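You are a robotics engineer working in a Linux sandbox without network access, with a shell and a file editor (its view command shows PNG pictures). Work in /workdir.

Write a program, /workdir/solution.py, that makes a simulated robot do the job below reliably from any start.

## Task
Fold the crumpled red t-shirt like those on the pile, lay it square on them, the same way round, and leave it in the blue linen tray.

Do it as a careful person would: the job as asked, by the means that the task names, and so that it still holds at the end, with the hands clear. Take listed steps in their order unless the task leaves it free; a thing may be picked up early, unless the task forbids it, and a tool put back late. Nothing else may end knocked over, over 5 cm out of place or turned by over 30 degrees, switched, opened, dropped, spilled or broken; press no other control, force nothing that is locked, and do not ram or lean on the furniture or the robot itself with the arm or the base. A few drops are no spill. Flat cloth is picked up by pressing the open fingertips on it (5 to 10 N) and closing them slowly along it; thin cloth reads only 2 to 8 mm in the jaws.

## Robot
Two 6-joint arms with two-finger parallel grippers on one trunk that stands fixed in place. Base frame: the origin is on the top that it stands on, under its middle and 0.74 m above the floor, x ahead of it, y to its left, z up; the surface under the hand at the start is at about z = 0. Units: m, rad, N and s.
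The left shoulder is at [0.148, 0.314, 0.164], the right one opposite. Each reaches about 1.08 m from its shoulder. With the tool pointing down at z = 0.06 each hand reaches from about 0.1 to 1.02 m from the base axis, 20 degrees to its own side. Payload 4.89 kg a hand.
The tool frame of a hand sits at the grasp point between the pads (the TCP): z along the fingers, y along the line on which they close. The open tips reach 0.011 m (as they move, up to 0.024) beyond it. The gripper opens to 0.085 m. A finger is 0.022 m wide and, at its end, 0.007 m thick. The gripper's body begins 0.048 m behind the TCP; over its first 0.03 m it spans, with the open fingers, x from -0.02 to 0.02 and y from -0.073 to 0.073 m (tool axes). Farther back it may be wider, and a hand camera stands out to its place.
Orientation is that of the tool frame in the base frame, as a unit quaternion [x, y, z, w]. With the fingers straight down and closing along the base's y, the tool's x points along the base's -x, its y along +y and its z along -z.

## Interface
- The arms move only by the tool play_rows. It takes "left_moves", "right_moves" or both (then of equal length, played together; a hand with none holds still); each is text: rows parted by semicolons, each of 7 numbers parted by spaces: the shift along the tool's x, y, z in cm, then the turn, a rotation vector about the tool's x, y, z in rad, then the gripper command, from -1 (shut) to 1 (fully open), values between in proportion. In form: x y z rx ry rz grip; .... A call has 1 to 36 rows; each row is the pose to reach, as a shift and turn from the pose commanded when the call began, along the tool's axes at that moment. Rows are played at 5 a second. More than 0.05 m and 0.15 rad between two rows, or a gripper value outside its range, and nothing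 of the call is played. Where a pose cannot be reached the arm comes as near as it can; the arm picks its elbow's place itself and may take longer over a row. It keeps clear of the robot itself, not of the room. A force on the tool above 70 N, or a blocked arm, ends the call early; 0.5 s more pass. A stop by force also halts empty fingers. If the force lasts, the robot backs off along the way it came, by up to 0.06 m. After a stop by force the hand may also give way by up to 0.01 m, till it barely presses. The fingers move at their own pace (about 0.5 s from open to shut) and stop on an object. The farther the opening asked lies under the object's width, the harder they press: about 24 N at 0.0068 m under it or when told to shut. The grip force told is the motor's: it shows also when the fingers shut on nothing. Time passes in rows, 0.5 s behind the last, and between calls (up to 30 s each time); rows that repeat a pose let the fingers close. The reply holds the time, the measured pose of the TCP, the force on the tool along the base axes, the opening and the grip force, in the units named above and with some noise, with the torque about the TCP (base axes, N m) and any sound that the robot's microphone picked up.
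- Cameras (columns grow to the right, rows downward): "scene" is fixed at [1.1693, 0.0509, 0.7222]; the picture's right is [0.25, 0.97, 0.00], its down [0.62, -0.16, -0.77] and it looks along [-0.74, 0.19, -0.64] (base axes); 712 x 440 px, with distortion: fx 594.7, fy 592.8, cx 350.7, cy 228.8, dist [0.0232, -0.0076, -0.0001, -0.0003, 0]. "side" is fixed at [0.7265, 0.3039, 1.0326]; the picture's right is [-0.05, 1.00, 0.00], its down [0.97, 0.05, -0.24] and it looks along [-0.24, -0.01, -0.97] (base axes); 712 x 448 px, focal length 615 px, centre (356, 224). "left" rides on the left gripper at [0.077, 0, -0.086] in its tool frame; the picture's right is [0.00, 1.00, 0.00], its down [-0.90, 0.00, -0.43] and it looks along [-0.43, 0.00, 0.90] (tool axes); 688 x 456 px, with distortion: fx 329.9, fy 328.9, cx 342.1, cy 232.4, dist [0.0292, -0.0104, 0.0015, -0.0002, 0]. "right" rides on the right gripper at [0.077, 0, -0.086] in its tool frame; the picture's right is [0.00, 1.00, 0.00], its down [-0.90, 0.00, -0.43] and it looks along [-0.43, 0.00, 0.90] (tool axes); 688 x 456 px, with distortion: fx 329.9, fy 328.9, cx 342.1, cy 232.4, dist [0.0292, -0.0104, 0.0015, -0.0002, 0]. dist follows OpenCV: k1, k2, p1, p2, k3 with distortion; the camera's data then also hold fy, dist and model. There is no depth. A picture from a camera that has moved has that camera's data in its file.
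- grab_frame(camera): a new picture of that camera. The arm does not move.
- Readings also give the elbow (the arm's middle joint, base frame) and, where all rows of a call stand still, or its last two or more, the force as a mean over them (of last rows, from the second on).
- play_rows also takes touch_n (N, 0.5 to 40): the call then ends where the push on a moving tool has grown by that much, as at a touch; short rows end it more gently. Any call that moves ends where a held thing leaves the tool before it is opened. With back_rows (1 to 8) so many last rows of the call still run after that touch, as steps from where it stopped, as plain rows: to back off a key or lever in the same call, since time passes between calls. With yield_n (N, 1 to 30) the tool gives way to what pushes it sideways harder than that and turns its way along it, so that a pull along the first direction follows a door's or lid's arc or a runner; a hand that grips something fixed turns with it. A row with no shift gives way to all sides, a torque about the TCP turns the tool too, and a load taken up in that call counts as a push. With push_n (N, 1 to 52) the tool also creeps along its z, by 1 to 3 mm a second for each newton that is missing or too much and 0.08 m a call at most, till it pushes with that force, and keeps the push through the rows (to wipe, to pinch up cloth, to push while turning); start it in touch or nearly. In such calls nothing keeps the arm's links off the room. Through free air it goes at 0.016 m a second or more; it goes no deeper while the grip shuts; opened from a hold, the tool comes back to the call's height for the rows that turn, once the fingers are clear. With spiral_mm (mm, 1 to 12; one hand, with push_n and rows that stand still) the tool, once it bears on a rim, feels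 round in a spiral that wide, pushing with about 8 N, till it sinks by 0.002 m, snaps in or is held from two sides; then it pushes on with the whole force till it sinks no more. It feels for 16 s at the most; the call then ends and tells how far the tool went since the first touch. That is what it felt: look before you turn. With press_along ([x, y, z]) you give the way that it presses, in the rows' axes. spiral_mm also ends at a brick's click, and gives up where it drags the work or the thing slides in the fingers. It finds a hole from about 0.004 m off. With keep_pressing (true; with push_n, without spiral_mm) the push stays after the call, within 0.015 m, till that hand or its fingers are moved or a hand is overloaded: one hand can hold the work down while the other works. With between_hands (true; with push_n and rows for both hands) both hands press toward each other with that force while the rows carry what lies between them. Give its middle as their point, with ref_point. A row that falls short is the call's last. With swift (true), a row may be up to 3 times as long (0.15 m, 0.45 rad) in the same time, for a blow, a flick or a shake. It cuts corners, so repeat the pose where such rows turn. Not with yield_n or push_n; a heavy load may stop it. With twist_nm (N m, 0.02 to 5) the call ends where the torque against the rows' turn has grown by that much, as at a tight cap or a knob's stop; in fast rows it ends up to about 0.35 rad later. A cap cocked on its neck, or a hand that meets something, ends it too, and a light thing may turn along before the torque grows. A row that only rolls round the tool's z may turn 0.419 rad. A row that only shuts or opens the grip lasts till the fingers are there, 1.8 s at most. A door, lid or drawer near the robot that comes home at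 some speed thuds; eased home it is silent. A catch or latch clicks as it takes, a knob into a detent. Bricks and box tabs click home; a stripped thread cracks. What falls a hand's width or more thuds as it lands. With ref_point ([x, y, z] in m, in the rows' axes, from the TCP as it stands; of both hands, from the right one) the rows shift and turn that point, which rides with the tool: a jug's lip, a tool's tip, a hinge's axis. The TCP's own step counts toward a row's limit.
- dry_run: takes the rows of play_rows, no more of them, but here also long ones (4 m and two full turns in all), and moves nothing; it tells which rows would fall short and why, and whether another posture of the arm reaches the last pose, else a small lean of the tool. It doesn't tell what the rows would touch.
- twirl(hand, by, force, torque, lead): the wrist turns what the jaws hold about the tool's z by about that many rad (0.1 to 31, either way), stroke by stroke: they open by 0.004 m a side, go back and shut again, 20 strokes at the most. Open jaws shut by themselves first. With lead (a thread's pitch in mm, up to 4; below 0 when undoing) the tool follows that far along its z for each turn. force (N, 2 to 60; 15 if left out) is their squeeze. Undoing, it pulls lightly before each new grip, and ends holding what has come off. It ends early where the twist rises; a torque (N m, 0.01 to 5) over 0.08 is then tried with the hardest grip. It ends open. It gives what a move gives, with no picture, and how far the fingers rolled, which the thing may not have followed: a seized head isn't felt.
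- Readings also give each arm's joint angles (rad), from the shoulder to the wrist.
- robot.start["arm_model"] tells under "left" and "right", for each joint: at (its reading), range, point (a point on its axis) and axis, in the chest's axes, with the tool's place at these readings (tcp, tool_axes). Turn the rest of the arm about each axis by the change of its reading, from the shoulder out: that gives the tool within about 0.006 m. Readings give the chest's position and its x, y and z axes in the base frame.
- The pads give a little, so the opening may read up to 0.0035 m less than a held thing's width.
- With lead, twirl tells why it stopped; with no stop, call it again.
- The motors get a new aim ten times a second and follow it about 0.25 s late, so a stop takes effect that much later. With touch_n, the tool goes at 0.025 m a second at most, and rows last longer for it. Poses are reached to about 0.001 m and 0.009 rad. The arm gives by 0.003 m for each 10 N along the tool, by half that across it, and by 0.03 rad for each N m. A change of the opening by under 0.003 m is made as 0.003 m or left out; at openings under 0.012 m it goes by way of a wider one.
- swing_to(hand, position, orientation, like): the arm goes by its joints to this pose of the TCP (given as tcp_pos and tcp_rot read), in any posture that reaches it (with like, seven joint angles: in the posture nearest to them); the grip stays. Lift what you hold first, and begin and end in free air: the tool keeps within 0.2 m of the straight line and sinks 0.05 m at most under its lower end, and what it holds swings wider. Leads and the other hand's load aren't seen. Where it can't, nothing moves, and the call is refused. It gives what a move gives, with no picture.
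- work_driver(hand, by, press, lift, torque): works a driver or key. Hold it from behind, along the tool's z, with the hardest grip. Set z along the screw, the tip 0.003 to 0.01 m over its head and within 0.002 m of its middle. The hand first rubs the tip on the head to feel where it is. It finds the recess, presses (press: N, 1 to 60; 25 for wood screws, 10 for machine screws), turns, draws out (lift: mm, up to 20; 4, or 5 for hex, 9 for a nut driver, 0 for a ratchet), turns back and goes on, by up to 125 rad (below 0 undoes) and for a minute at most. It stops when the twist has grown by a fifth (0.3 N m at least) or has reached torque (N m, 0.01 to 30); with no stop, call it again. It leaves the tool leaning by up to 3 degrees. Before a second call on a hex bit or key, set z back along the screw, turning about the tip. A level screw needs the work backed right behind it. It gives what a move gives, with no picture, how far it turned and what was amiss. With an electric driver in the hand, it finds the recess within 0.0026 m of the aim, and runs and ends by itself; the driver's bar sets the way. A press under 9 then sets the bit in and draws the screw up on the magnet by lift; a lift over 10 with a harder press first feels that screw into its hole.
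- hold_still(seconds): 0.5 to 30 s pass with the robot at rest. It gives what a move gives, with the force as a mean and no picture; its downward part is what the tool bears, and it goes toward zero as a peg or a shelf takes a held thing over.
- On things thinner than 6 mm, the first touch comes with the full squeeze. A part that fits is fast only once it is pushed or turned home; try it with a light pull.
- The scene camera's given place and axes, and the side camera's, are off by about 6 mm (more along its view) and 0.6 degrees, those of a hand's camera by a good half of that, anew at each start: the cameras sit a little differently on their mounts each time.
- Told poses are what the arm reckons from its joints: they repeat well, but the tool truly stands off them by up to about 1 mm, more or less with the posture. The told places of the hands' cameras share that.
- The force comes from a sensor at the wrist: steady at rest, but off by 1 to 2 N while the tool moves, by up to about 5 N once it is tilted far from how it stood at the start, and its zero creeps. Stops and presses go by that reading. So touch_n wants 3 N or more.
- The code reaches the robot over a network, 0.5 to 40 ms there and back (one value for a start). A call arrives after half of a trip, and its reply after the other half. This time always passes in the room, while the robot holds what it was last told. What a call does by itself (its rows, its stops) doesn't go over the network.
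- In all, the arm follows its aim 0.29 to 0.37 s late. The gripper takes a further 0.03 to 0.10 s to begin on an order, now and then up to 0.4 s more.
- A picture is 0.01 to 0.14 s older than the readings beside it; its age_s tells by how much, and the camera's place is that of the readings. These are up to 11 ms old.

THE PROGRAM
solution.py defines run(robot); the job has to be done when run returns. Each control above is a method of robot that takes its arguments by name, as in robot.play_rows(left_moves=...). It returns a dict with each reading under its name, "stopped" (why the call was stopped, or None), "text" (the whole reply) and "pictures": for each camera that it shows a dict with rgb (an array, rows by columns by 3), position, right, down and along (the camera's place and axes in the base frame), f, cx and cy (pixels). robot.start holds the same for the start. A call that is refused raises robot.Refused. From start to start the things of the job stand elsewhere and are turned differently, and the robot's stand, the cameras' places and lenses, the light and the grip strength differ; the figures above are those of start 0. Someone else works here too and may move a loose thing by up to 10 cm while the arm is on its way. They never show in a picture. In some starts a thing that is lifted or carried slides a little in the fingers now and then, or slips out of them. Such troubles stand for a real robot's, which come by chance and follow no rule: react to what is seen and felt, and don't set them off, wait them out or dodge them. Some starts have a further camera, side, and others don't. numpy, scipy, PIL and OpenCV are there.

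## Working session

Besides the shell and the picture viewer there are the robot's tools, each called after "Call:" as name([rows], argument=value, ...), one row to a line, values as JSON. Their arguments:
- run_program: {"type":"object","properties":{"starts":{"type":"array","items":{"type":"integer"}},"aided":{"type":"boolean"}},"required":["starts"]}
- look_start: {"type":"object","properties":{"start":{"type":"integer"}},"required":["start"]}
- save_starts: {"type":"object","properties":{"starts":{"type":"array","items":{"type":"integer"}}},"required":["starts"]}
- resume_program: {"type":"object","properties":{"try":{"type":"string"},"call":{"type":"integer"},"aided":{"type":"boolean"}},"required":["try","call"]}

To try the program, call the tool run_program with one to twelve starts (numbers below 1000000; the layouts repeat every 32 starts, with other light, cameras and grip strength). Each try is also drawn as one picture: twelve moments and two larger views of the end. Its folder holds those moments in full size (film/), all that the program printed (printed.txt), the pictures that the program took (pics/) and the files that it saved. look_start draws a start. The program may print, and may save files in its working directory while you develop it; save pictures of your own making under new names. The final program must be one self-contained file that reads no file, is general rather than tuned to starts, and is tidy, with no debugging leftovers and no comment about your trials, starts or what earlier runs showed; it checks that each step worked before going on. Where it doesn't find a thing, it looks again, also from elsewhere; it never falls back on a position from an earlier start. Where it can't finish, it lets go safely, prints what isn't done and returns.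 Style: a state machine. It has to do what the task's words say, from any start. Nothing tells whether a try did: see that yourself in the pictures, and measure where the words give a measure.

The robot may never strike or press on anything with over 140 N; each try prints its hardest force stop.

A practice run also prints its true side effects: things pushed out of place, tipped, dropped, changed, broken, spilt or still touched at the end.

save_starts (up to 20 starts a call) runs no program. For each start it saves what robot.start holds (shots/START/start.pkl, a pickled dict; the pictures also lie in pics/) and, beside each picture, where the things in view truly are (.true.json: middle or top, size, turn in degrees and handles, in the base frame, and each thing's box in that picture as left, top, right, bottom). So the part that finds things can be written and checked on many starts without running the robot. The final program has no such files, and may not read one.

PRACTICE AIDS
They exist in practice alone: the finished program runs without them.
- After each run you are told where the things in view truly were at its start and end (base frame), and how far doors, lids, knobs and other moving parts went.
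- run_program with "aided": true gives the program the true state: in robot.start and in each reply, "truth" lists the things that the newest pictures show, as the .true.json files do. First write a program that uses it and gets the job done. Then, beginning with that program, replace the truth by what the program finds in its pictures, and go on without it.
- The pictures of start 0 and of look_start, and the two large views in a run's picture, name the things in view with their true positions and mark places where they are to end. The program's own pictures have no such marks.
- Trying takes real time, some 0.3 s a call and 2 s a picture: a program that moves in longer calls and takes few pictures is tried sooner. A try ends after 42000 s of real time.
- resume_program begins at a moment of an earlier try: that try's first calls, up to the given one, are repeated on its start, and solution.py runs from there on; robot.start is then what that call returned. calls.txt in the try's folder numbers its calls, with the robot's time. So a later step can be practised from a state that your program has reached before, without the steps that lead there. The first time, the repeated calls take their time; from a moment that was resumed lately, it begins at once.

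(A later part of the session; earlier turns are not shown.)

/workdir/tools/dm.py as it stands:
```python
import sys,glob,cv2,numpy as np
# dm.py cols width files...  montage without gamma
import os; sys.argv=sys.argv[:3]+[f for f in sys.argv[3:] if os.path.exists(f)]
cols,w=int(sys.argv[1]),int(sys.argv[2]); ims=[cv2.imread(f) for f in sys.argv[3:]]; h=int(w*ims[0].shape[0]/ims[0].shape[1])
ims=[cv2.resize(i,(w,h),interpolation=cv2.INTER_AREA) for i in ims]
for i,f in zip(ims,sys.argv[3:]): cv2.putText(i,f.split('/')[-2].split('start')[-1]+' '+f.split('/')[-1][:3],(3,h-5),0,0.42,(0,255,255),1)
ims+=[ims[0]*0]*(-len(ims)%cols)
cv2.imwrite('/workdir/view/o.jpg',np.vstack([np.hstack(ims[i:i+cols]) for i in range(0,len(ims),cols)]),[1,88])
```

```bash
cd /workdir; for s in 55 60 61 73; do ls runs/018_start$s/d*.jpg | xargs -n1 basename | tr '\n' ' '; echo; grep -v "play \|swin\|hold " runs/018_start$s/log.txt | grep "skew\|as_laid\|cloth area\|STATE assess\|STATE spread\|TROUBLE\|match\|table" | cut -c1-220 | head -70; done
```

```text
d01_pile.jpg d02_table.jpg d03_pull_out.jpg d04_take_far_end.jpg d05_pull_out.jpg d06_take_far_end.jpg d07_take_far_end.jpg d08_pull_out.jpg d09_take_far_end.jpg d10_take_far_end.jpg d11_pull_out.jpg d12_pull_out.jpg d13_pull_out.jpg d14_take_far_end.jpg d15_end.jpg 
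   25s t=  5.3 #6   skew [-1.67, -2.01] [[0.45, 0.289, 0.72], [0.45, 0.29, 0.72]]
   25s t=  5.3 #6   skew [-2.87, -0.87] [[0.449, -0.19, 0.72], [0.45, -0.191, 0.72]]
   43s t=  9.0 #11   table (0.202,0.173,-45.0) [0.441, 0.511]
   48s t=  9.0 #11   cloth area 0.044 hidden 0.0000 up True pale 0 at [0.234, -0.069]
  137s t= 27.6 #20 STATE assess
  150s t= 30.0 #23   cloth area 0.044 hidden 0.0000 up True pale 0 at [0.234, -0.067]
  160s t= 32.0 #26   cloth area 0.045 hidden 0.0000 up True pale 0 at [0.234, -0.066]
  820s t= 50.3 #36   cloth area 0.081 hidden 0.0020 up False pale 0 at [0.598, 0.103]
 1867s t= 76.4 #49 STATE assess
 1890s t= 78.9 #52   cloth area 0.145 hidden 0.0000 up False pale 0 at [0.305, 0.097]
 1890s t= 78.9 #52   as_laid {}
 2404s t= 96.5 #62   cloth area 0.072 hidden 0.0000 up False pale 0 at [0.63, 0.197]
 3313s t=123.7 #75   cloth area 0.081 hidden 0.0017 up False pale 0 at [0.582, 0.071]
 4205s t=147.7 #88 STATE assess
 4219s t=150.3 #91   cloth area 0.138 hidden 0.0000 up False pale 0 at [0.332, 0.111]
 4219s t=150.3 #91   as_laid {}
 5314s t=170.5 #101   cloth area 0.072 hidden 0.0000 up False pale 0 at [0.621, 0.186]
 6180s t=189.7 #109 TROUBLE take_far_end: the cloth slipped out of the left hand
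 6468s t=200.6 #116   cloth area 0.076 hidden 0.0000 up False pale 0 at [0.62, 0.181]
 7387s t=228.4 #129 STATE assess
 7403s t=231.9 #132   cloth area 0.116 hidden 0.0000 up False pale 0 at [0.282, 0.064]
 7403s t=231.9 #132   as_laid {}
 7413s t=233.9 #135   cloth area 0.118 hidden 0.0000 up False pale 0 at [0.281, 0.062]
 7959s t=250.4 #142 TROUBLE trail: the cloth slipped out of the right hand
 8026s t=252.5 #143 STATE assess
 8114s t=255.0 #146   cloth area 0.105 hidden 0.0000 up False pale 0 at [0.271, 0.091]
 8192s t=257.0 #149   cloth area 0.109 hidden 0.0000 up False pale 0 at [0.262, 0.087]
 9116s t=280.8 #159   cloth area 0.084 hidden 0.0022 up False pale 0 at [0.557, 0.099]
10054s t=307.2 #172 STATE assess
10065s t=309.7 #175   cloth area 0.168 hidden 0.0000 up False pale 0 at [0.32, 0.078]
10065s t=309.7 #175   as_laid {}
d01_pile.jpg d02_table.jpg d03_pull_out.jpg d04_take_far_end.jpg d05_pull_out.jpg d06_pull_out.jpg d07_take_far_end.jpg d08_take_far_end.jpg d09_pull_out.jpg d10_take_far_end.jpg d11_pull_out.jpg d12_take_far_end.jpg d13_take_far_end.jpg d14_take_far_end.jpg d15_end.jpg 
   25s t=  5.3 #6   skew [-0.54, -0.21] [[0.449, 0.29, 0.72], [0.452, 0.291, 0.72]]
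   25s t=  5.3 #6   skew [1.4, -2.27] [[0.45, -0.192, 0.72], [0.451, -0.19, 0.72]]
   44s t=  8.8 #11   table (0.159,0.240,315.0) [0.467, 0.537]
   49s t=  8.8 #11   cloth area 0.043 hidden 0.0000 up True pale 3 at [0.26, -0.021]
  138s t= 27.2 #20 STATE assess
  149s t= 29.3 #23   cloth area 0.043 hidden 0.0000 up True pale 5 at [0.262, -0.019]
  159s t= 31.2 #26   cloth area 0.045 hidden 0.0000 up True pale 7 at [0.263, -0.018]
  909s t= 53.6 #36   cloth area 0.053 hidden 0.0021 up True pale 0 at [0.431, 0.155]
 1787s t= 74.6 #49 STATE assess
 1809s t= 77.1 #52   cloth area 0.101 hidden 0.0000 up True pale 0 at [0.308, 0.092]
 1809s t= 77.1 #52   as_laid {}
 1818s t= 78.8 #55   cloth area 0.101 hidden 0.0006 up True pale 0 at [0.305, 0.085]
 1828s t= 81.0 #58   cloth area 0.101 hidden 0.0000 up True pale 0 at [0.308, 0.091]
 2388s t= 98.7 #68   cloth area 0.074 hidden 0.0000 up False pale 0 at [0.609, 0.206]
 3260s t=124.5 #81   cloth area 0.061 hidden 0.0021 up True pale 0 at [0.468, 0.11]
 4304s t=150.3 #94 STATE assess
 4322s t=153.8 #97   cloth area 0.148 hidden 0.0000 up False pale 142 at [0.328, 0.062]
 4322s t=153.8 #97   as_laid {('hem', 1): [0.513, 0.451], ('sleeve', -1): [0.031, -0.151], ('shoulder', 1): [0.438, -0.067], ('sleeve', 1): [0.566, 0.0]}
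 4322s t=153.8 #97 STATE spread
 5305s t=171.9 #107   cloth area 0.105 hidden 0.0000 up False pale 19 at [0.527, 0.175]
 6280s t=195.0 #120 STATE assess
 6294s t=198.4 #123   cloth area 0.160 hidden 0.0000 up False pale 0 at [0.321, 0.057]
 6294s t=198.4 #123   as_laid {}
 6865s t=220.3 #133   cloth area 0.102 hidden 0.0000 up False pale 0 at [0.573, 0.218]
 7986s t=251.6 #150   cloth area 0.049 hidden 0.0021 up True pale 184 at [0.493, 0.144]
 9065s t=277.7 #167   cloth area 0.082 hidden 0.0000 up False pale 49 at [0.58, 0.204]
 9923s t=300.9 #180 STATE assess
 9949s t=304.4 #183   cloth area 0.134 hidden 0.0000 up True pale 21 at [0.315, 0.062]
 9949s t=304.4 #183   as_laid {}
d01_pile.jpg d02_table.jpg d03_pull_out.jpg d04_take_far_end.jpg d05_pull_out.jpg d06_take_far_end.jpg d07_pull_out.jpg d08_take_far_end.jpg d09_take_far_end.jpg d10_pull_out.jpg d11_take_far_end.jpg d12_pull_out.jpg d13_take_far_end.jpg d14_end.jpg 
   26s t=  5.3 #6   skew [-2.18, -1.89] [[0.449, 0.288, 0.717], [0.453, 0.292, 0.717]]
   26s t=  5.3 #6   skew [-0.09, 0.03] [[0.449, -0.19, 0.721], [0.45, -0.191, 0.719]]
   43s t=  8.9 #11   table (0.203,0.161,315.5) [0.432, 0.508]
   48s t=  8.9 #11   cloth area 0.046 hidden 0.0000 up True pale 0 at [0.264, -0.118]
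  134s t= 25.5 #20 STATE assess
  145s t= 27.9 #23   cloth area 0.043 hidden 0.0000 up True pale 0 at [0.268, -0.12]
  156s t= 29.9 #26   cloth area 0.044 hidden 0.0000 up True pale 1 at [0.269, -0.119]
  763s t= 47.5 #36   cloth area 0.089 hidden 0.0023 up False pale 0 at [0.578, 0.097]
 1694s t= 71.0 #49 STATE assess
 1717s t= 74.7 #52   cloth area 0.149 hidden 0.0000 up False pale 0 at [0.302, 0.053]
 1717s t= 74.7 #52   as_laid {}
 2515s t=102.4 #62   cloth area 0.074 hidden 0.0000 up False pale 0 at [0.588, 0.164]
 3410s t=129.2 #75 STATE assess
 3432s t=132.7 #78   cloth area 0.165 hidden 0.0005 up False pale 0 at [0.315, 0.012]
 3432s t=132.7 #78   as_laid {('hem', 1): [0.448, 0.381], ('sleeve', -1): [-0.002, -0.207], ('shoulder', 1): [0.482, -0.058], ('sleeve', 1): [0.584, 0.045]}
 3432s t=132.7 #78 STATE spread
 3895s t=150.8 #88   cloth area 0.112 hidden 0.0000 up False pale 116 at [0.53, 0.15]
 5070s t=169.6 #96 TROUBLE take_far_end: the cloth slipped out of the left hand
 5565s t=181.0 #103   cloth area 0.100 hidden 0.0000 up True pale 359 at [0.506, 0.125]
 6328s t=202.5 #116 STATE assess
 6351s t=206.0 #119   cloth area 0.206 hidden 0.0000 up False pale 0 at [0.351, -0.0]
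 6351s t=206.0 #119   match (0.207,0.079,325.2) iou 0.804
 6351s t=206.0 #119 STATE spread
 7214s t=240.2 #129   cloth area 0.089 hidden 0.0016 up True pale 0 at [0.595, 0.07]
 8265s t=268.9 #142 STATE assess
 8279s t=271.6 #145   cloth area 0.196 hidden 0.0000 up True pale 497 at [0.391, 0.059]
 8279s t=271.6 #145   as_laid {('hem', -1): [0.025, -0.134], ('sleeve', 1): [0.505, 0.427], ('shoulder', -1): [0.568, -0.091], ('sleeve', -1): [0.513, -0.225]}
 8279s t=271.6 #145 STATE spread
 8807s t=290.1 #155   cloth area 0.091 hidden 0.0028 up False pale 0 at [0.57, 0.079]
 9891s t=317.1 #168 STATE assess
 9910s t=319.8 #171   cloth area 0.202 hidden 0.0000 up False pale 0 at [0.323, 0.036]
 9911s t=319.8 #171   match (0.676,-0.236,145.2) iou 0.737
 9911s t=319.8 #171   as_laid {('hem', 1): [0.478, 0.434], ('sleeve', -1): [0.013, -0.135], ('shoulder', 1): [0.479, -0.112], ('sleeve', 1): [0.602, -0.036]}
 9911s t=319.8 #171 STATE spread
d01_pile.jpg d02_table.jpg d03_pull_out.jpg d04_take_far_end.jpg d05_pull_out.jpg d06_pull_out.jpg d07_take_far_end.jpg d08_pull_out.jpg d09_take_far_end.jpg d10_pull_out.jpg d11_take_far_end.jpg d12_pull_out.jpg d13_take_far_end.jpg d14_end.jpg 
   26s t=  5.3 #6   skew [3.22, 0.72] [[0.449, 0.29, 0.721], [0.451, 0.29, 0.72]]
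   26s t=  5.3 #6   skew [-1.02, -2.53] [[0.451, -0.191, 0.72], [0.451, -0.19, 0.72]]
   45s t=  8.9 #11   table (0.160,0.246,315.2) [0.468, 0.537]
   50s t=  8.9 #11   cloth area 0.043 hidden 0.0000 up True pale 0 at [0.264, 0.039]
  134s t= 25.3 #20 STATE assess
  148s t= 28.3 #23   cloth area 0.044 hidden 0.0000 up True pale 2 at [0.266, 0.042]
  158s t= 30.2 #26   cloth area 0.045 hidden 0.0000 up True pale 0 at [0.267, 0.044]
  997s t= 53.9 #36   cloth area 0.063 hidden 0.0030 up False pale 0 at [0.45, 0.158]
 1926s t= 77.2 #49 STATE assess
 1964s t= 80.7 #52   cloth area 0.200 hidden 0.0000 up True pale 608 at [0.382, 0.084]
 1964s t= 80.7 #52   match (0.749,-0.175,148.6) iou 0.823
 1964s t= 80.7 #52 STATE spread
 2382s t= 97.7 #59 TROUBLE trail: the cloth slipped out of the right hand
 2407s t= 99.6 #60 STATE assess
 2421s t=102.5 #63   cloth area 0.135 hidden 0.0000 up True pale 338 at [0.274, 0.101]
 2434s t=106.1 #64 TROUBLE pull_out: an arm fell short
 2442s t=108.1 #65 STATE assess
 2462s t=110.2 #68   cloth area 0.133 hidden 0.0003 up True pale 328 at [0.273, 0.102]
 3042s t=134.1 #78   cloth area 0.050 hidden 0.0026 up False pale 0 at [0.416, 0.181]
 3731s t=157.1 #91 STATE assess
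 3742s t=159.5 #94   cloth area 0.176 hidden 0.0000 up True pale 0 at [0.344, 0.095]
 3743s t=159.5 #94   as_laid {}
 4605s t=184.1 #104   cloth area 0.109 hidden 0.0000 up False pale 0 at [0.51, 0.188]
 5841s t=207.0 #117 STATE assess
 5897s t=210.5 #120   cloth area 0.213 hidden 0.0000 up True pale 562 at [0.363, 0.086]
 5898s t=210.5 #120   match (0.688,-0.222,136.0) iou 0.839
 5898s t=210.5 #120 STATE spread
 6588s t=234.9 #130   cloth area 0.090 hidden 0.0000 up False pale 0 at [0.575, 0.202]
 7298s t=257.1 #143 STATE assess
 7334s t=260.6 #146   cloth area 0.187 hidden 0.0000 up False pale 0 at [0.345, 0.034]
 7334s t=260.6 #146   as_laid {}
 7993s t=280.9 #156   cloth area 0.100 hidden 0.0000 up False pale 0 at [0.536, 0.193]
 8902s t=303.0 #169 STATE assess
 8962s t=306.5 #172   cloth area 0.189 hidden 0.0000 up False pale 0 at [0.334, 0.028]
 8962s t=306.5 #172   as_laid {}
```

```bash
cd /workdir; cat src/b_eyes.py
```

```text
# ---------------------------------------------------------------- seeing

CELL = 0.0025
CORNER = np.array([-0.4, -0.85])
GRID = CORNER + CELL * np.stack(np.meshgrid(np.arange(620), np.arange(760), indexing="ij"), -1).astype(np.float32)
FINGER = np.array([[x, y, z] for x in (-0.017, 0.017)
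                   for y, z in [(0.038, 0.016), (0.06, 0.016), (0.03, -0.05), (0.09, -0.025), (0.09, -0.05)]])


def level(height):
    return np.dstack([GRID, np.full(GRID.shape[:2], height, np.float32)])


def project(picture, points):
    offset = points - np.float32(picture["position"])
    x, y, depth = (offset @ np.float32(picture[axis]) for axis in ("right", "down", "along"))
    x, y = x / np.maximum(depth, 1e-3), y / np.maximum(depth, 1e-3)
    k1, k2, p1, p2, k3 = np.float32(picture.get("dist", [0] * 5))
    r2 = np.minimum(x * x + y * y, 3)
    gain = 1 + r2 * (k1 + r2 * (k2 + r2 * k3))
    x, y = (x * gain + np.clip(2 * p1 * x * y + p2 * (r2 + 2 * x * x), -0.1, 0.1),
            y * gain + np.clip(2 * p2 * x * y + p1 * (r2 + 2 * y * y), -0.1, 0.1))
    return np.stack([picture["f"] * x + picture["cx"], picture.get("fy", picture["f"]) * y + picture["cy"]], -1), depth


def sample(image, points, blank=0):
    """Values of a map of the table at points."""
    cells = ((np.asarray(points) - CORNER) / CELL).astype(np.float32)
    rows = cells.reshape(-1, cells.shape[-2] if cells.ndim > 1 else 1, 2)
    values = cv2.remap(image.astype(np.float32, copy=False), rows[..., 1], rows[..., 0], cv2.INTER_LINEAR,
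                       borderValue=blank)
    return values.reshape(cells.shape[:-1])


def disc(radius):
    size = 2 * round(radius / CELL) + 1
    return cv2.getStructuringElement(cv2.MORPH_ELLIPSE, (size, size))


def morph(mask, operation, radius):
    return cv2.morphologyEx(mask.astype(np.uint8), operation, disc(radius)) > 0


def distance_to(mask):
    return cv2.distanceTransform((~mask).astype(np.uint8), cv2.DIST_L2, 5) * CELL


def signed_distance(outline):
    """A map of how far inside an outline each place is."""
    mask = np.zeros(GRID.shape[:2], np.uint8)
    cv2.fillPoly(mask, [((outline - CORNER) / CELL)[:, ::-1].round().astype(np.int32)], 1)
    return distance_to(mask == 0) - distance_to(mask > 0)


def largest(mask):
    """The largest patch of a mask, with its holes filled."""
    patch = np.zeros(mask.shape, np.uint8)
    rings, _ = cv2.findContours(mask.astype(np.uint8), cv2.RETR_EXTERNAL, cv2.CHAIN_APPROX_NONE)
    if rings:
        cv2.drawContours(patch, [max(rings, key=cv2.contourArea)], 0, 1, -1)
    return patch > 0


def area(mask):
    return mask.sum() * CELL ** 2


def box(half):
    return np.array([[1, 1], [-1, 1], [-1, -1], [1, -1]]) * half


def inner_points(outline, step):
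    """A lattice of points that fills an outline."""
    low, high = outline.min(0), outline.max(0)
    counts = np.ceil((high - low) / step)
    axes = [a + (np.arange(n) + 0.5) / n * (b - a) for a, b, n in zip(low, high, counts)]
    ring = outline.astype(np.float32)
    return np.array([p for p in itertools.product(*axes) if cv2.pointPolygonTest(ring, p, False) > 0])


def rim_points(outline, step):
    """Points all along an outline."""
    return np.vstack([np.linspace(a, b, math.ceil(length(b - a) / step), endpoint=False)
                      for a, b in zip(outline, np.roll(outline, -1, 0))])


def cover_points(outline):
    return np.vstack([inner_points(outline, 0.07), rim_points(outline, 0.05)])


def fit(points, evidence, guesses, blur=0.006):
    """The frame, at or near one of the guesses, in which the points gather the most evidence."""
    coarse, fine = (cv2.GaussianBlur(evidence.astype(np.float32), (0, 0), width / CELL) for width in (0.02, blur))

    def descend(image, start, reach):
        return minimize(lambda p: -sample(image, Frame(p[:2], p[2]).world(points)).mean(), start, method="Nelder-Mead",
                        options=dict(initial_simplex=start + reach * np.diag([1, 1, 3, 0])[:, :3],
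                                     xatol=reach / 30, fatol=1, maxfev=150))

    rough = sorted((descend(coarse, np.r_[g.origin, g.angle], 0.04) for g in guesses), key=lambda r: r.fun)
    best = min((descend(fine, r.x, 0.012) for r in rough[:3]), key=lambda r: r.fun)
    return Frame(best.x[:2], best.x[2])


class View:
    """A hand camera's picture in colours relative to the table's, and the part that the robot leaves clear."""

    def __init__(self, picture, hand, arms):
        across, down = arms.skew[hand]
        self.picture = picture = {**picture, "cx": picture["cx"] + across, "cy": picture["cy"] + down}
        rgb = cv2.GaussianBlur(picture["rgb"].astype(np.float32), (0, 0), 0.7)
        clear = np.ones(rgb.shape[:2], np.uint8)
        for arm in HANDS:
            spheres = arm_shape(arm, arms.pose[arm][None])[0][0][:-10 if arm == hand else None]
            pixels, depth = project(picture, spheres)
            for (u, v), z, radius in zip(pixels, depth, RADII):
                if z > 0.07:
                    stretch = math.hypot(picture["f"], u - picture["cx"], v - picture["cy"])
                    if stretch < 2.2 * picture["f"]:
                        cv2.circle(clear, (int(u), int(v)), int(stretch * (radius + 0.012) / z), 0, -1)
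        turn = attitude(arms.pose[hand][None])[0]
        for side in (1, -1):
            corners = arms.point(hand) + turn.apply(FINGER * [1, side, 1] - FINGERTIP * UP)
            cv2.fillConvexPoly(clear, cv2.convexHull(project(picture, corners)[0].astype(np.int32)), 0)
        pixels = rgb[clear > 0][::7]
        low, high = np.percentile(pixels.min(1), [80, 95])
        white = pixels[(pixels.min(1) >= low) & (pixels.min(1) <= high)].mean(0)
        self.layers = np.dstack([rgb / white, clear]).astype(np.float32)

    def from_above(self, height):
        pixels, depth = project(self.picture, level(height))
        layers = cv2.remap(self.layers, pixels.astype(np.float32), None, cv2.INTER_LINEAR)
        return layers[..., :3], (layers[..., 3] > 0.99) & (depth > 0.05)


def picture_skew(views):
    """The shift in pixels that makes two views agree which one camera took from one place, turned either way."""
    both = morph(views[0].from_above(0.0)[1] & views[1].from_above(0.0)[1], cv2.MORPH_ERODE, 0.03)[::2, ::2]
    pixels = [project(view.picture, level(0.0)[::2, ::2])[0].astype(np.float32) for view in views]

    def mismatch(shift):
        one, other = (cv2.remap(view.layers, where + np.float32(shift), None, cv2.INTER_LINEAR)
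                      for view, where in zip(views, pixels))
        return np.abs(one - other)[both].sum() + shift @ shift

    shift = minimize(mismatch, [0, 0], method="Nelder-Mead",
                     options=dict(initial_simplex=[[0, 0], [2, 0], [0, 2]], xatol=0.1, fatol=np.inf)).x
    return shift * (length(shift) < 10)


class Plan:
    """What some views show of a level plane, as maps."""

    def __init__(self, views, height):
        shape = GRID.shape[:2]
        self.seen, self.blue, self.yellow, unlike = (np.zeros(shape, bool) for _ in range(4))
        self.light, self.tone = np.zeros((2, *shape), np.float32)
        for view in views:
            colour, clear = view.from_above(height)
            r, g, b = np.moveaxis(colour, -1, 0)
            self.seen |= clear
            self.blue |= clear & (b - r > 0.35 * b + 0.03) & (b > 1.2 * g)
            yellow = clear & (r - b > 0.4 * r + 0.1) & (g > 0.68 * r)
            self.yellow |= yellow
            unlike |= clear & ~yellow & (r - (g + b) / 2 < 0.22 * r + 0.015)
            self.light = np.maximum(self.light, colour.min(-1) * clear)
            self.tone = np.maximum(self.tone, r * clear)
        self.red = morph(self.seen & ~unlike, cv2.MORPH_OPEN, 0.003)
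        self.yellow = morph(self.yellow, cv2.MORPH_OPEN, 0.005)


def find_tray(views, last=None):
    """The tray's frame: blue along its rim, red inside and nothing of either around it."""
    plan = Plan(views, TRAY_RIM)
    rim = plan.blue & (distance_to(plan.red) < 0.04) & (distance_to(plan.light > 0.6) < 0.04)
    patch = largest(morph(rim, cv2.MORPH_DILATE, 0.04)) & rim
    if area(patch) < (0.003 if last is None else 0.0002):
        raise Unseen("the tray is not in sight")
    near = np.minimum(distance_to(patch), distance_to(plan.yellow & (distance_to(patch) < 0.25))) < 0.2
    if last is not None:
        near |= outside_box(last.local(GRID), TRAY_HALF) < 0.02
    pile = plan.red & near
    evidence = 2.0 * (plan.blue | plan.yellow) + 0.3 * pile - (plan.seen & ~plan.blue & ~pile)
    guesses = [Frame(GRID[mask].mean(0), angle) for mask in (patch, pile, plan.yellow & near) if mask.any()
               for angle in np.arange(4) * PI / 4]
    if last is not None:
        guesses = [last] + [guess for guess in guesses if length(guess.origin - last.origin) < 0.13]
    tray = fit(inner_points(box(TRAY_HALF), 0.008), evidence, guesses, 0.004)
    return tray, sample(plan.seen, tray.world(inner_points(box(TRAY_HALF + 0.02), 0.02))).mean()


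def tray_strays(views, room):
    """Whether the tray's rim shows beside the place where it was last seen."""
    beside = np.abs(room.off_tray(GRID) - 0.075) < 0.055
    return area(Plan(views, TRAY_RIM).blue & beside & (room.free(GRID) > 0.01)) > 0.0006


def find_pile(views, tray):
    """The frame of the pile's top shirt, whose x points away from the collar."""
    plan = Plan(views, PILE_TOP)
    top = largest(plan.red & (outside_box(tray.local(GRID), TRAY_HALF) < 0.02))
    points = inner_points(PILE_OUTLINE, 0.006)
    return fit(points, 2.0 * top - plan.seen, [tray, Frame(tray.origin, tray.angle + PI)], 0.004)


def packet_flaws(views, pile):
    """How the shirt on the pile differs from those under it, each as a share of what is allowed."""
    plan = Plan(views, PILE_TOP + 0.012)
    local = pile.local(GRID)
    outside = outside_box(local, PILE_HALF)
    top = largest(morph(plan.red & (outside < 0.06), cv2.MORPH_OPEN, 0.005))
    mark = plan.yellow & top
    if not 0.6 < area(mark) / PRINT_AREA < 1.4:
        return {"its print is hidden": np.inf}
    along, across = np.abs(local[mark].mean(0) - PILE_PRINT)
    plain = morph(plan.red & ~plan.yellow & (plan.light < 0.4), cv2.MORPH_ERODE, 0.012)
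    plain &= signed_distance(pile.world(PILE_OUTLINE)) > 0.035
    furrows = plain & (plan.tone < 0.75 * cv2.morphologyEx(plan.tone, cv2.MORPH_CLOSE, disc(0.01)))
    return {"it sticks out": outside[top].max() / 0.019, "it is rumpled": area(furrows) / 0.00027,
            "it is off the middle": across / 0.026, "it is too far along": along / 0.028}


def find_table(views, tray):
    """The table's frame and half size, from the straight lines where its pale top ends."""
    plan = Plan(views, 0.0)
    light = cv2.GaussianBlur(plan.light, (0, 0), 1.5)
    slope = np.dstack(np.gradient(light))
    plain = morph(plan.seen & ~plan.red & ~plan.blue, cv2.MORPH_ERODE, 0.012)
    edge = plain & (length(slope) > 0.022) & (light > 0.5) & (outside_box(tray.local(GRID), TRAY_HALF) > 0.005)
    points, outward, weight = GRID[edge], bearing(-slope[edge]), length(slope[edge])
    pale = GRID[largest(morph(light > 0.65, cv2.MORPH_OPEN, 0.02))]
    best = (-1,)
    for angle in tray.angle + np.arange(-0.3, 0.3, 0.01):
        score, limits = 0, []
        for normal in angle + np.arange(4) * PI / 2:
            facing = np.abs(wrap(outward - normal)) < 0.35
            least = max(tray.origin @ unit(normal) + 0.14, *(base[:2] @ unit(normal) + 0.04 for base in BASES.values()))
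            votes, bins = np.histogram(points[facing] @ unit(normal), np.arange(least, 1.2, 0.004),
                                       weights=weight[facing])
            votes = np.convolve(votes, [1, 2, 1], "same")
            score += votes.max()
            limits.append(bins[votes.argmax()] + 0.002 if votes.max() > 15 else None)
        best = max(best, (score, angle, limits))
    _, angle, limits = best
    far, left, near, right = (limit or np.percentile(pale @ unit(angle + k * PI / 2), 99.5)
                              for k, limit in enumerate(limits))
    return Frame([0, 0], angle).moved([(far - near) / 2, (left - right) / 2]), np.array([far + near, left + right]) / 2


def symmetric(half):
    return np.vstack([half, np.flip(half, 0) * [1, -1]])


# The flat shirt: x from the hem toward the collar, y to the left of that.
HALF_OUTLINE = np.array([(0, 0.233), (0.406, 0.24), (0.387, 0.292), (0.503, 0.375), (0.603, 0.208), (0.65, 0.075),
                         (0.632, 0.03)])
OUTLINE = symmetric(HALF_OUTLINE)
COVER = cover_points(OUTLINE)
INSIDE = signed_distance(OUTLINE)
SHIRT_LENGTH, SHOULDER, SIDE_FOLD = OUTLINE[:, 0].max(), 0.63, 0.122
PILE_OUTLINE = symmetric(np.array([PILE_HALF, (-0.15, 0.143), (-0.186, 0.073), (-0.172, 0.03)]))
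# The points to take the shirt by, by kind and side: the place and the way that it faces.
CORNERS = {(kind, side): (place * np.array([1, side]), side * way) for side in (1, -1) for kind, place, way in
           [("hem", HALF_OUTLINE[0], 0.75 * PI), ("sleeve", HALF_OUTLINE[3], 0.435 * PI),
            ("shoulder", (0.585, 0.238), 0.54)]}
BODY_RIM = np.array([(x, y) for x, y in rim_points(OUTLINE, 0.05) if x < 0.37 or abs(y) < 0.17])
# The line from a hem corner to the opposite sleeve, and the part of the rim that hangs lowest from it.
BIAS = Frame(HALF_OUTLINE[0], bearing(HALF_OUTLINE[3] * [1, -1] - HALF_OUTLINE[0]))
FLAP_RIM = np.array([point for point in rim_points(OUTLINE, 0.02) if BIAS.local(point)[1] > 0.26])
PRINT, PILE_PRINT, PRINT_AREA = np.array([0.465, 0.0]), np.array([0.012, 0.0]), 0.0028
COLLAR = np.array([0.636, 0.0])
INSET = 0.02
HOLDS = [place - INSET * unit(bearing(place - COVER.mean(0))) for place in rim_points(OUTLINE, 0.035)]


def folded_outline(side, hem):
    """The outline with one side folded in, from the collar to a line across the body."""
    rest = OUTLINE[5:] * [1, side]
    rest[-1, 0] = hem
    return np.vstack([[(hem, side * SIDE_FOLD), (SHOULDER, side * SIDE_FOLD)], rest])


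def fallen(outline, side):
    """An outline whose sleeve on one side has fallen over."""
    return outline[side * outline[:, 1] < 0.25]


def grasp_place(corner):
    place, way = CORNERS[corner]
    return place - INSET * unit(way)


class Cloth:
    """The loose shirt as it lies on the table."""

    def __init__(self, views, room):
        plan = Plan(views, 0.006)
        self.bare = (room.on_table(GRID) > 0.005) & (room.off_tray(GRID) > 0.01)
        self.known = plan.seen & self.bare
        red = morph(plan.red & (room.on_table(GRID) > -0.02) & (room.off_tray(GRID) > 0.01), cv2.MORPH_CLOSE, 0.003)
        self.mask = largest(red)
        self.area = area(self.mask)
        if self.area < 0.004:
            raise Unseen("the shirt is not in sight")
        self.print = plan.yellow & self.mask
        self.face_up = area(self.print) > 0.0004
        self.pale = GRID[morph(self.mask, cv2.MORPH_ERODE, 0.04) & ~plan.red & (plan.light > 0.45)]
        self.centre = GRID[self.mask].mean(0)
        self.clear = self.known & ~self.mask
        self.hidden = area(morph(self.mask, cv2.MORPH_DILATE, 0.01) & self.bare & ~plan.seen)
        rim = self.mask & ~morph(self.mask, cv2.MORPH_ERODE, CELL) & (distance_to(self.clear) < 0.006)
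        self.rim = GRID[rim].astype(float)
        self.evidence = 1.0 * self.mask - self.clear

    def match(self, outlines, angles):
        """The frame in which one of some outlines covers the cloth best, and their intersection over union."""
        found = []
        for outline in outlines:
            points = inner_points(outline, 0.01)
            middle = points.mean(0)
            frame = fit(points - middle, self.evidence, [Frame(self.centre, angle) for angle in angles]).moved(-middle)
            size = cv2.contourArea(outline.astype(np.float32))
            both, bare = (sample(mask, frame.world(points)).mean() * size for mask in (self.mask, self.clear))
            found.append((frame, both / (area(self.mask & self.known) + bare)))
        return max(found, key=lambda pair: pair[1])

    def align(self, guesses, anchors, points):
        """The frame near some guesses that puts anchors on the cloth's rim, and how far off that rim points are."""
        distance = np.abs(distance_to(self.mask) - distance_to(~self.mask))
        evidence, middle = np.where(self.known, np.exp(-distance / 0.015), 0.4 * (distance < 0.04)), anchors.mean(0)
        frame = fit(anchors - middle, evidence, [guess.moved(middle) for guess in guesses], CELL).moved(-middle)
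        places = frame.world(points)
        return frame, np.where(sample(self.known, places) > 0.5, sample(distance, places), np.nan)

    def doubled(self, ends):
        """Fits a shirt that is doubled along a line near the ends that it was held by.

        Returns the intersection over union, that line's frame on the flat shirt and on the table, and
        how much of each layer is gathered in pleats along it.
        """
        line = Frame(ends.mean(0), bearing(ends[1] - ends[0]))
        line = Frame(line.origin, line.angle + PI * (line.local(self.centre)[1] < 0))
        points = GRID[::5, ::5][(self.mask | self.clear & (distance_to(self.mask) < 0.2))[::5, ::5]]
        mask = sample(self.mask, points) > 0.5

        def frames(held, change):
            return (Frame(held.world([0, change[0]]), held.angle + change[1]),
                    Frame(line.world(change[2:4]), line.angle + change[4]), abs(change[5]))

        def misfit(change, held):
            held, fold, pleats = frames(held, change)
            local = fold.local(points)
            depth = np.maximum(*(sample(INSIDE, held.world((local + [0, pleats]) * [1, flip]), -1) for flip in (1, -1)))
            cover = np.clip(0.5 + np.minimum(depth, local[:, 1]) / 0.03, 0, 1)
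            return (3 * np.sum((change * [1, 0.3, 1, 0.5, 0.3, 0.7]) ** 2)
                    - cover[mask].sum() / (mask.sum() + cover[~mask].sum()))

        start, span = np.array([0, 0, 0, -0.02, 0, 0.05]), min(length(ends[1] - ends[0]), 0.75)
        holds = [Frame((p + q) / 2, bearing(q - p)) for p, q in itertools.permutations(HOLDS, 2)
                 if p[1] > 0 and abs(length(q - p) - span) < 0.035]
        search = dict(initial_simplex=start + np.diag([0.03, 0.08, 0.03, 0.03, 0.08, 0.04, 0])[:, :6], maxfev=170)
        fits = [(minimize(misfit, start, (held,), "Nelder-Mead", options=search), held)
                for held in sorted(holds, key=lambda held: misfit(start, held))[:8]]
        if not fits:
            return 0, None, None, 0
        best, held = min(fits, key=lambda pair: pair[0].fun)
        return (-best.fun, *frames(held, best.x))

    def as_laid(self, ends, least):
        """Places for the fingers on the corners that lie open, if the shirt is like enough to a doubled one."""
        likeness, held, fold, pleats = self.doubled(ends)
        if likeness < least:
            return {}
        mirror = int(np.sign(held.local(PRINT)[1]))
        grasps = {}
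        for (kind, side), (place, way) in CORNERS.items():
            x, y = held.local(place)
            point = fold.world([x, max(abs(y) - pleats, 0)])
            if abs(y) > pleats + 0.05 and sample(INSIDE, held.world([x, -y]), -1) < -0.02:
                grasps[kind, side * mirror] = self.grasp_near(point, fold.angle + np.sign(y) * (way - held.angle), 0.09)
            elif length(ends - point).min() < 0.1:
                grasps[kind, side * mirror] = self.grasp_end(ends, length(ends - point).argmin())
        return grasps

    def open_flap(self, ends):
        """Places for the fingers, if the side that hung between a hem corner and the opposite sleeve lies open."""
        found = []
        for k in (0, 1):
            line = Frame(ends[k], bearing(ends[1 - k] - ends[k]))
            side = int(np.sign(line.local(self.centre)[1]))
            rim, corner = FLAP_RIM * [1, side], BIAS.origin * [1, side]
            guesses = [Frame(line.world([x, -side * y]), line.angle - side * BIAS.angle).moved(-corner)
                       for x in (-0.02, 0.03) for y in (0.03, 0.08, 0.13)]
            frame, misfit = self.align(guesses, rim, rim)
            found.append((np.nan_to_num(misfit, nan=0.016).mean(), k, side, frame))
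        misfit, k, side, frame = min(found)
        if misfit > 0.012 or self.area < 0.125:
            return {}
        return {("hem", side): self.grasp_end(ends, k), ("sleeve", -side): self.grasp_end(ends, 1 - k),
                **{(kind, side): frame.world(grasp_place((kind, side))) for kind in ("shoulder", "sleeve")}}

    def grasp_end(self, ends, k):
        """A place for the fingers on one of the two ends that the shirt was laid down by."""
        return self.grasp_near(ends[k], bearing(ends[k] - ends[1 - k]), 0.09)

    def grasp_near(self, place, way, radius=0.06):
        """A place for the fingers just inside the cloth's point that sticks out that way near a place."""
        near = self.rim[length(self.rim - place) < radius]
        if not len(near):
            return None
        tip = near[((near - place) @ unit(way) - 0.25 * length(near - place)).argmax()]
        inward = GRID[self.mask & (length(GRID - tip) < 0.04)].mean(0) - tip
        return tip + INSET * inward / length(inward)

    def corners(self, frame):
        """Places for the fingers on those corners of the flat shirt that lie on the bare table."""
        beyond = distance_to(self.bare)
        return {name: self.grasp_near(frame.world(place), frame.angle + way, 0.12)
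                for name, (place, way) in CORNERS.items() if sample(beyond, frame.world(place)) < 0.045}

    def tips(self):
        """Points of the outline with the way that they point, those that stick out the most first."""
        core = morph(self.mask, cv2.MORPH_OPEN, 0.0225)
        height = sample(distance_to(core if core.any() else self.mask) * (distance_to(self.print) > 0.06), self.rim)
        found = []
        for k in np.argsort(-height):
            if all(length(self.rim[k] - place) > 0.06 for place, _ in found):
                inward = GRID[self.mask & (length(GRID - self.rim[k]) < 0.04)].mean(0) - self.rim[k]
                found.append((self.rim[k], bearing(-inward)))
            if len(found) == 6:
                break
        return found

    def edge(self, frame, start, way):
        """How far a strip of the cloth goes from a point of a frame along a direction of it."""
        along = np.arange(0, 0.5, CELL / 2)
        across = np.array([-way[1], way[0]]) * np.linspace(-0.015, 0.015, 5)[:, None, None]
        inside = sample(self.mask, frame.world(np.add(start, along[:, None] * way + across))) > 0.5
        return np.median(along[inside.argmin(1)])

    def shows_front(self, frame):
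        """Whether the print shows, or some of the letters under it."""
        return self.face_up or (length(self.pale - frame.world(PRINT)) < 0.16).sum() * CELL ** 2 > 0.00015

    def collar(self, frame):
        """How far the collar's middle lies beside a frame's x; without bound if the rim does not show it."""
        along, across, half = np.arange(0.5, 0.72, CELL / 2), np.arange(-80, 81) * CELL, 44
        inside = sample(self.mask, frame.world(np.stack(np.meshgrid(along, across), -1))) > 0.5
        tops = np.lib.stride_tricks.sliding_window_view(along[inside.argmin(1)], 2 * half + 1)
        shape = np.interp(np.abs(np.arange(-half, half + 1)) * CELL, *HALF_OUTLINE[:3:-1, ::-1].T)
        misfit = np.abs(detrend(tops - shape)).mean(1)
        return across[half + misfit.argmin()] if misfit.min() < 0.0065 else np.inf

    def straightened(self, frame, side):
        """The frame, turned about the collar, in which one side of the flat shirt is as far out as it should be."""
        excess = self.edge(frame, (0.3, 0), (0, side)) - HALF_OUTLINE[0, 1]
        return Frame(frame.world(COLLAR), frame.angle - side * math.atan2(excess, COLLAR[0] - 0.3)).moved(-COLLAR)

    def squared(self, frame, side, stations, turn=0.3):
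        """The frame, turned from a given one by so much at most, that fits the side's crease and the collar's top."""
        edges = [self.edge(frame, (x, 0), (0, side)) for x in stations]
        slope = np.clip(np.polyfit(stations, edges, 1)[0], -turn, turn)
        width = np.median(edges - slope * np.array(stations))
        frame = Frame(frame.world([0, side * (width - SIDE_FOLD)]), frame.angle + side * math.atan(slope))
        top = 0.55 + max(self.edge(frame, (0.55, y), (1, 0)) for y in (0.08, 0.06, -0.06, -0.08))
        return frame.moved([top - SHIRT_LENGTH, 0])
```

```bash
cd /workdir; R=runs/018_start; python3 tools/dm.py 4 480 ${R}55/d05* ${R}55/d08* ${R}55/d11* ${R}55/d15* ${R}60/d05* ${R}60/d09* ${R}60/d11* ${R}60/d15*  ${R}61/d05* ${R}61/d07* ${R}61/d10* ${R}61/d12* ${R}61/d14* ${R}73/d05* ${R}73/d08* ${R}73/d10* ${R}73/d12* ${R}73/d14*
```

```text
(no output)
```

View /workdir/view/o.jpg

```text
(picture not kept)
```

```bash
cd /workdir; R=runs/018_start; for s in 35 44; do ls ${R}$s/d*.jpg | xargs -n1 basename | tr '\n' ' '; echo;  grep -v "play \|swin\|hold " ${R}$s/log.txt | grep "skew\|flaws\|STATE\|TROUBLE\|match\|align\|collar\|pile\|left_behind" | cut -c1-200 ; done; python3 tools/dm.py 4 480 ${R}35/d0[5-9]* ${R}35/d1* ${R}44/d0[5-9]* ${R}44/d1* ${R}44/d2*
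```

```text
d01_pile.jpg d02_table.jpg d03_pull_out.jpg d04_take_far_end.jpg d05_take_far_end.jpg d06_spread.jpg d07_fold_side.jpg d08_fold_hem.jpg d09_pile.jpg d10_drape.jpg d11_peel.jpg d12_check.jpg 
    0s t=  0.0 #0 STATE calibrate
   28s t=  5.4 #6   skew [-1.14, 2.83] [[0.45, 0.29, 0.721], [0.451, 0.29, 0.72]]
   28s t=  5.4 #6   skew [-2.73, 0.62] [[0.45, -0.19, 0.72], [0.45, -0.189, 0.72]]
   28s t=  5.4 #6 STATE survey
   47s t=  9.0 #11   pile (0.636,0.529,3.4)
   51s t=  9.0 #11 STATE pull_out
  375s t= 23.2 #19 STATE trail
  743s t= 31.5 #21 STATE take_far_end
 1361s t= 46.2 #32 STATE trail
 1558s t= 52.4 #34 STATE take_far_end
 2092s t= 68.0 #45 STATE lay_open
 2356s t= 76.7 #50 STATE assess
 2371s t= 79.7 #53 STATE spread
 2984s t=107.0 #58 STATE draw_flat
 3190s t=114.9 #63 STATE assess
 3204s t=118.2 #66   match (0.512,0.273,-112.0) iou 0.955
 3204s t=118.2 #66   align (0.502,0.277,-110.5) mm [18, 3, 3, 3, 3, 5, 6, 7, 3, 2, 2, 4, 8, 3, 3, 2, 5, 9, 22, 14, 12, 12, 13, 12, 12, 13, 19, 6, 15, 9, 3, 2, 5, 6, 6, 9]
 3204s t=118.2 #66 STATE fold_side
 3674s t=134.9 #72 STATE fold_hem
 3696s t=139.2 #78   match (0.516,0.275,-111.3) iou 0.960
 3696s t=139.2 #78   collar -0.013
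 4353s t=156.9 #84 STATE measure
 4402s t=161.3 #90   match (0.543,0.234,-115.7) iou 0.948
 4402s t=161.3 #90   collar -0.028
 4402s t=161.3 #90 STATE fetch_tray
 4493s t=179.1 #99   pile (0.648,0.205,3.7)
 4494s t=179.1 #99 STATE drape
 5119s t=188.8 #105   left_behind False scoop 0.036 0.45 0.027 truth None
 5793s t=201.4 #110 STATE check
 5808s t=204.6 #112   flaws {'it sticks out': 0.56, 'it is rumpled': 0.14, 'it is off the middle': 0.45, 'it is too far along': 0.63}
 5808s t=204.6 #112 STATE finish
d01_pile.jpg d02_table.jpg d03_pull_out.jpg d04_take_far_end.jpg d05_spread.jpg d06_spread.jpg d07_spread.jpg d08_fold_side.jpg d09_spread.jpg d10_fold_side.jpg d11_fold_hem.jpg d12_pile.jpg d13_drape.jpg d14_pile.jpg d15_drape.jpg d16_peel.jpg d17_check.jpg d18_end.jpg 
    0s t=  0.0 #0 STATE calibrate
   26s t=  5.4 #6   skew [-0.57, 0.34] [[0.45, 0.29, 0.72], [0.451, 0.29, 0.72]]
   26s t=  5.4 #6   skew [-1.84, -0.88] [[0.45, -0.191, 0.72], [0.45, -0.19, 0.72]]
   26s t=  5.4 #6 STATE survey
   45s t=  9.1 #11   pile (0.584,0.478,-0.0)
   50s t=  9.1 #11 STATE pull_out
  355s t= 23.0 #19 STATE trail
  661s t= 30.6 #21 STATE take_far_end
 1632s t= 52.9 #32 STATE lay_open
 1973s t= 61.7 #37 STATE assess
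 1987s t= 64.9 #40 STATE spread
 2554s t= 87.3 #45 STATE draw_flat
 2841s t= 97.4 #50 STATE assess
 2856s t=100.7 #53   match (0.752,-0.008,-159.2) iou 0.942
 2856s t=100.7 #53   align (0.743,0.007,-157.3) mm [3, 7, 6, 3, 3, 4, 5, 5, 6, 5, 6, 3, 7, 3, 4, 2, 5, 5, 6, 12, 16, 19, 23, 26, 28, 32, 37, 11, 16, 13, 12, 9, 7, 7, 5, 13]
 2856s t=100.7 #53 STATE spread
 3478s t=125.7 #58 STATE draw_flat
 3750s t=133.6 #63 STATE assess
 3775s t=136.9 #66   match (0.260,0.175,-64.8) iou 0.887
 3775s t=136.9 #66   align (0.305,0.195,-69.8) mm [89, 72, 58, 49, 44, 42, 43, 38, 4, 14, 11, 3, 4, 2, 3, 3, 3, 2, 21, 18, 13, 9, 4, 5, 14, 18, 11, 27, 23, 14, 6, 2, 6, 11, 3, 46]
 3775s t=136.9 #66 STATE spread
 4485s t=158.6 #71 STATE draw_flat
 5096s t=168.3 #76 STATE assess
 5115s t=171.7 #79   match (0.542,0.255,-103.2) iou 0.866
 5115s t=171.7 #79   align (0.577,0.238,-107.5) mm [36, 34, 38, 41, 52, 66, 62, 23, 13, 24, 18, 4, 3, 2, 2, 3, 5, 3, 42, 35, 24, 13, 3, 14, 23, 25, 16, 5, 8, 6, 11, 12, 11, 5, 3, 5]
 5115s t=171.7 #79 STATE fold_side
 5698s t=187.6 #85 STATE fold_hem
 5729s t=192.3 #91   match (0.541,0.253,-104.3) iou 0.829
 5729s t=192.3 #91 STATE spread
 6350s t=213.1 #96 STATE draw_flat
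 6608s t=221.2 #101 STATE assess
 6623s t=224.1 #104   match (0.301,0.194,-73.2) iou 0.867
 6623s t=224.1 #104   align (0.286,0.191,-72.2) mm [30, 12, 11, 7, 2, 5, 12, 20, 3, 6, 5, 2, 13, 7, 6, 3, 4, 9, 64, 60, 54, 49, 43, 37, 25, 23, 23, 4, 4, 3, 3, 4, 8, 12, 17, 24]
 6623s t=224.1 #104 STATE fold_side
 7054s t=240.3 #110 STATE fold_hem
 7063s t=242.0 #113   match (0.302,0.194,-73.8) iou 0.853
 7063s t=242.0 #113   collar -0.015
 7563s t=259.4 #119 STATE measure
 7585s t=261.7 #122   match (0.351,0.187,-77.8) iou 0.894
 7585s t=261.7 #122   collar -0.013
 7585s t=261.7 #122 STATE fetch_tray
 7691s t=281.7 #131   pile (0.581,0.183,0.7)
 7695s t=281.7 #131 STATE drape
 8274s t=303.4 #138 STATE measure
 8295s t=306.9 #141   match (0.365,0.186,-79.4) iou 0.906
 8295s t=306.9 #141   collar -0.015
 8295s t=306.9 #141 STATE fetch_tray
 8323s t=312.8 #145   pile (0.581,0.184,0.2)
 8326s t=312.8 #145 STATE drape
 8753s t=327.5 #151   left_behind False scoop 0.036 0.45 0.027 truth None
 9399s t=339.7 #156 STATE check
 9412s t=342.1 #158   flaws {'it sticks out': 2.03, 'it is rumpled': 0.07, 'it is off the middle': 0.91, 'it is too far along': 0.01}
 9412s t=342.1 #158 TROUBLE check: it sticks out
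 9412s t=342.1 #158 STATE take_back
 9773s t=352.9 #164 STATE put_down
10042s t=360.1 #167 STATE make_room
10134s t=375.0 #176 STATE assess
10146s t=377.4 #179 STATE pull_out
```

View /workdir/view/o.jpg

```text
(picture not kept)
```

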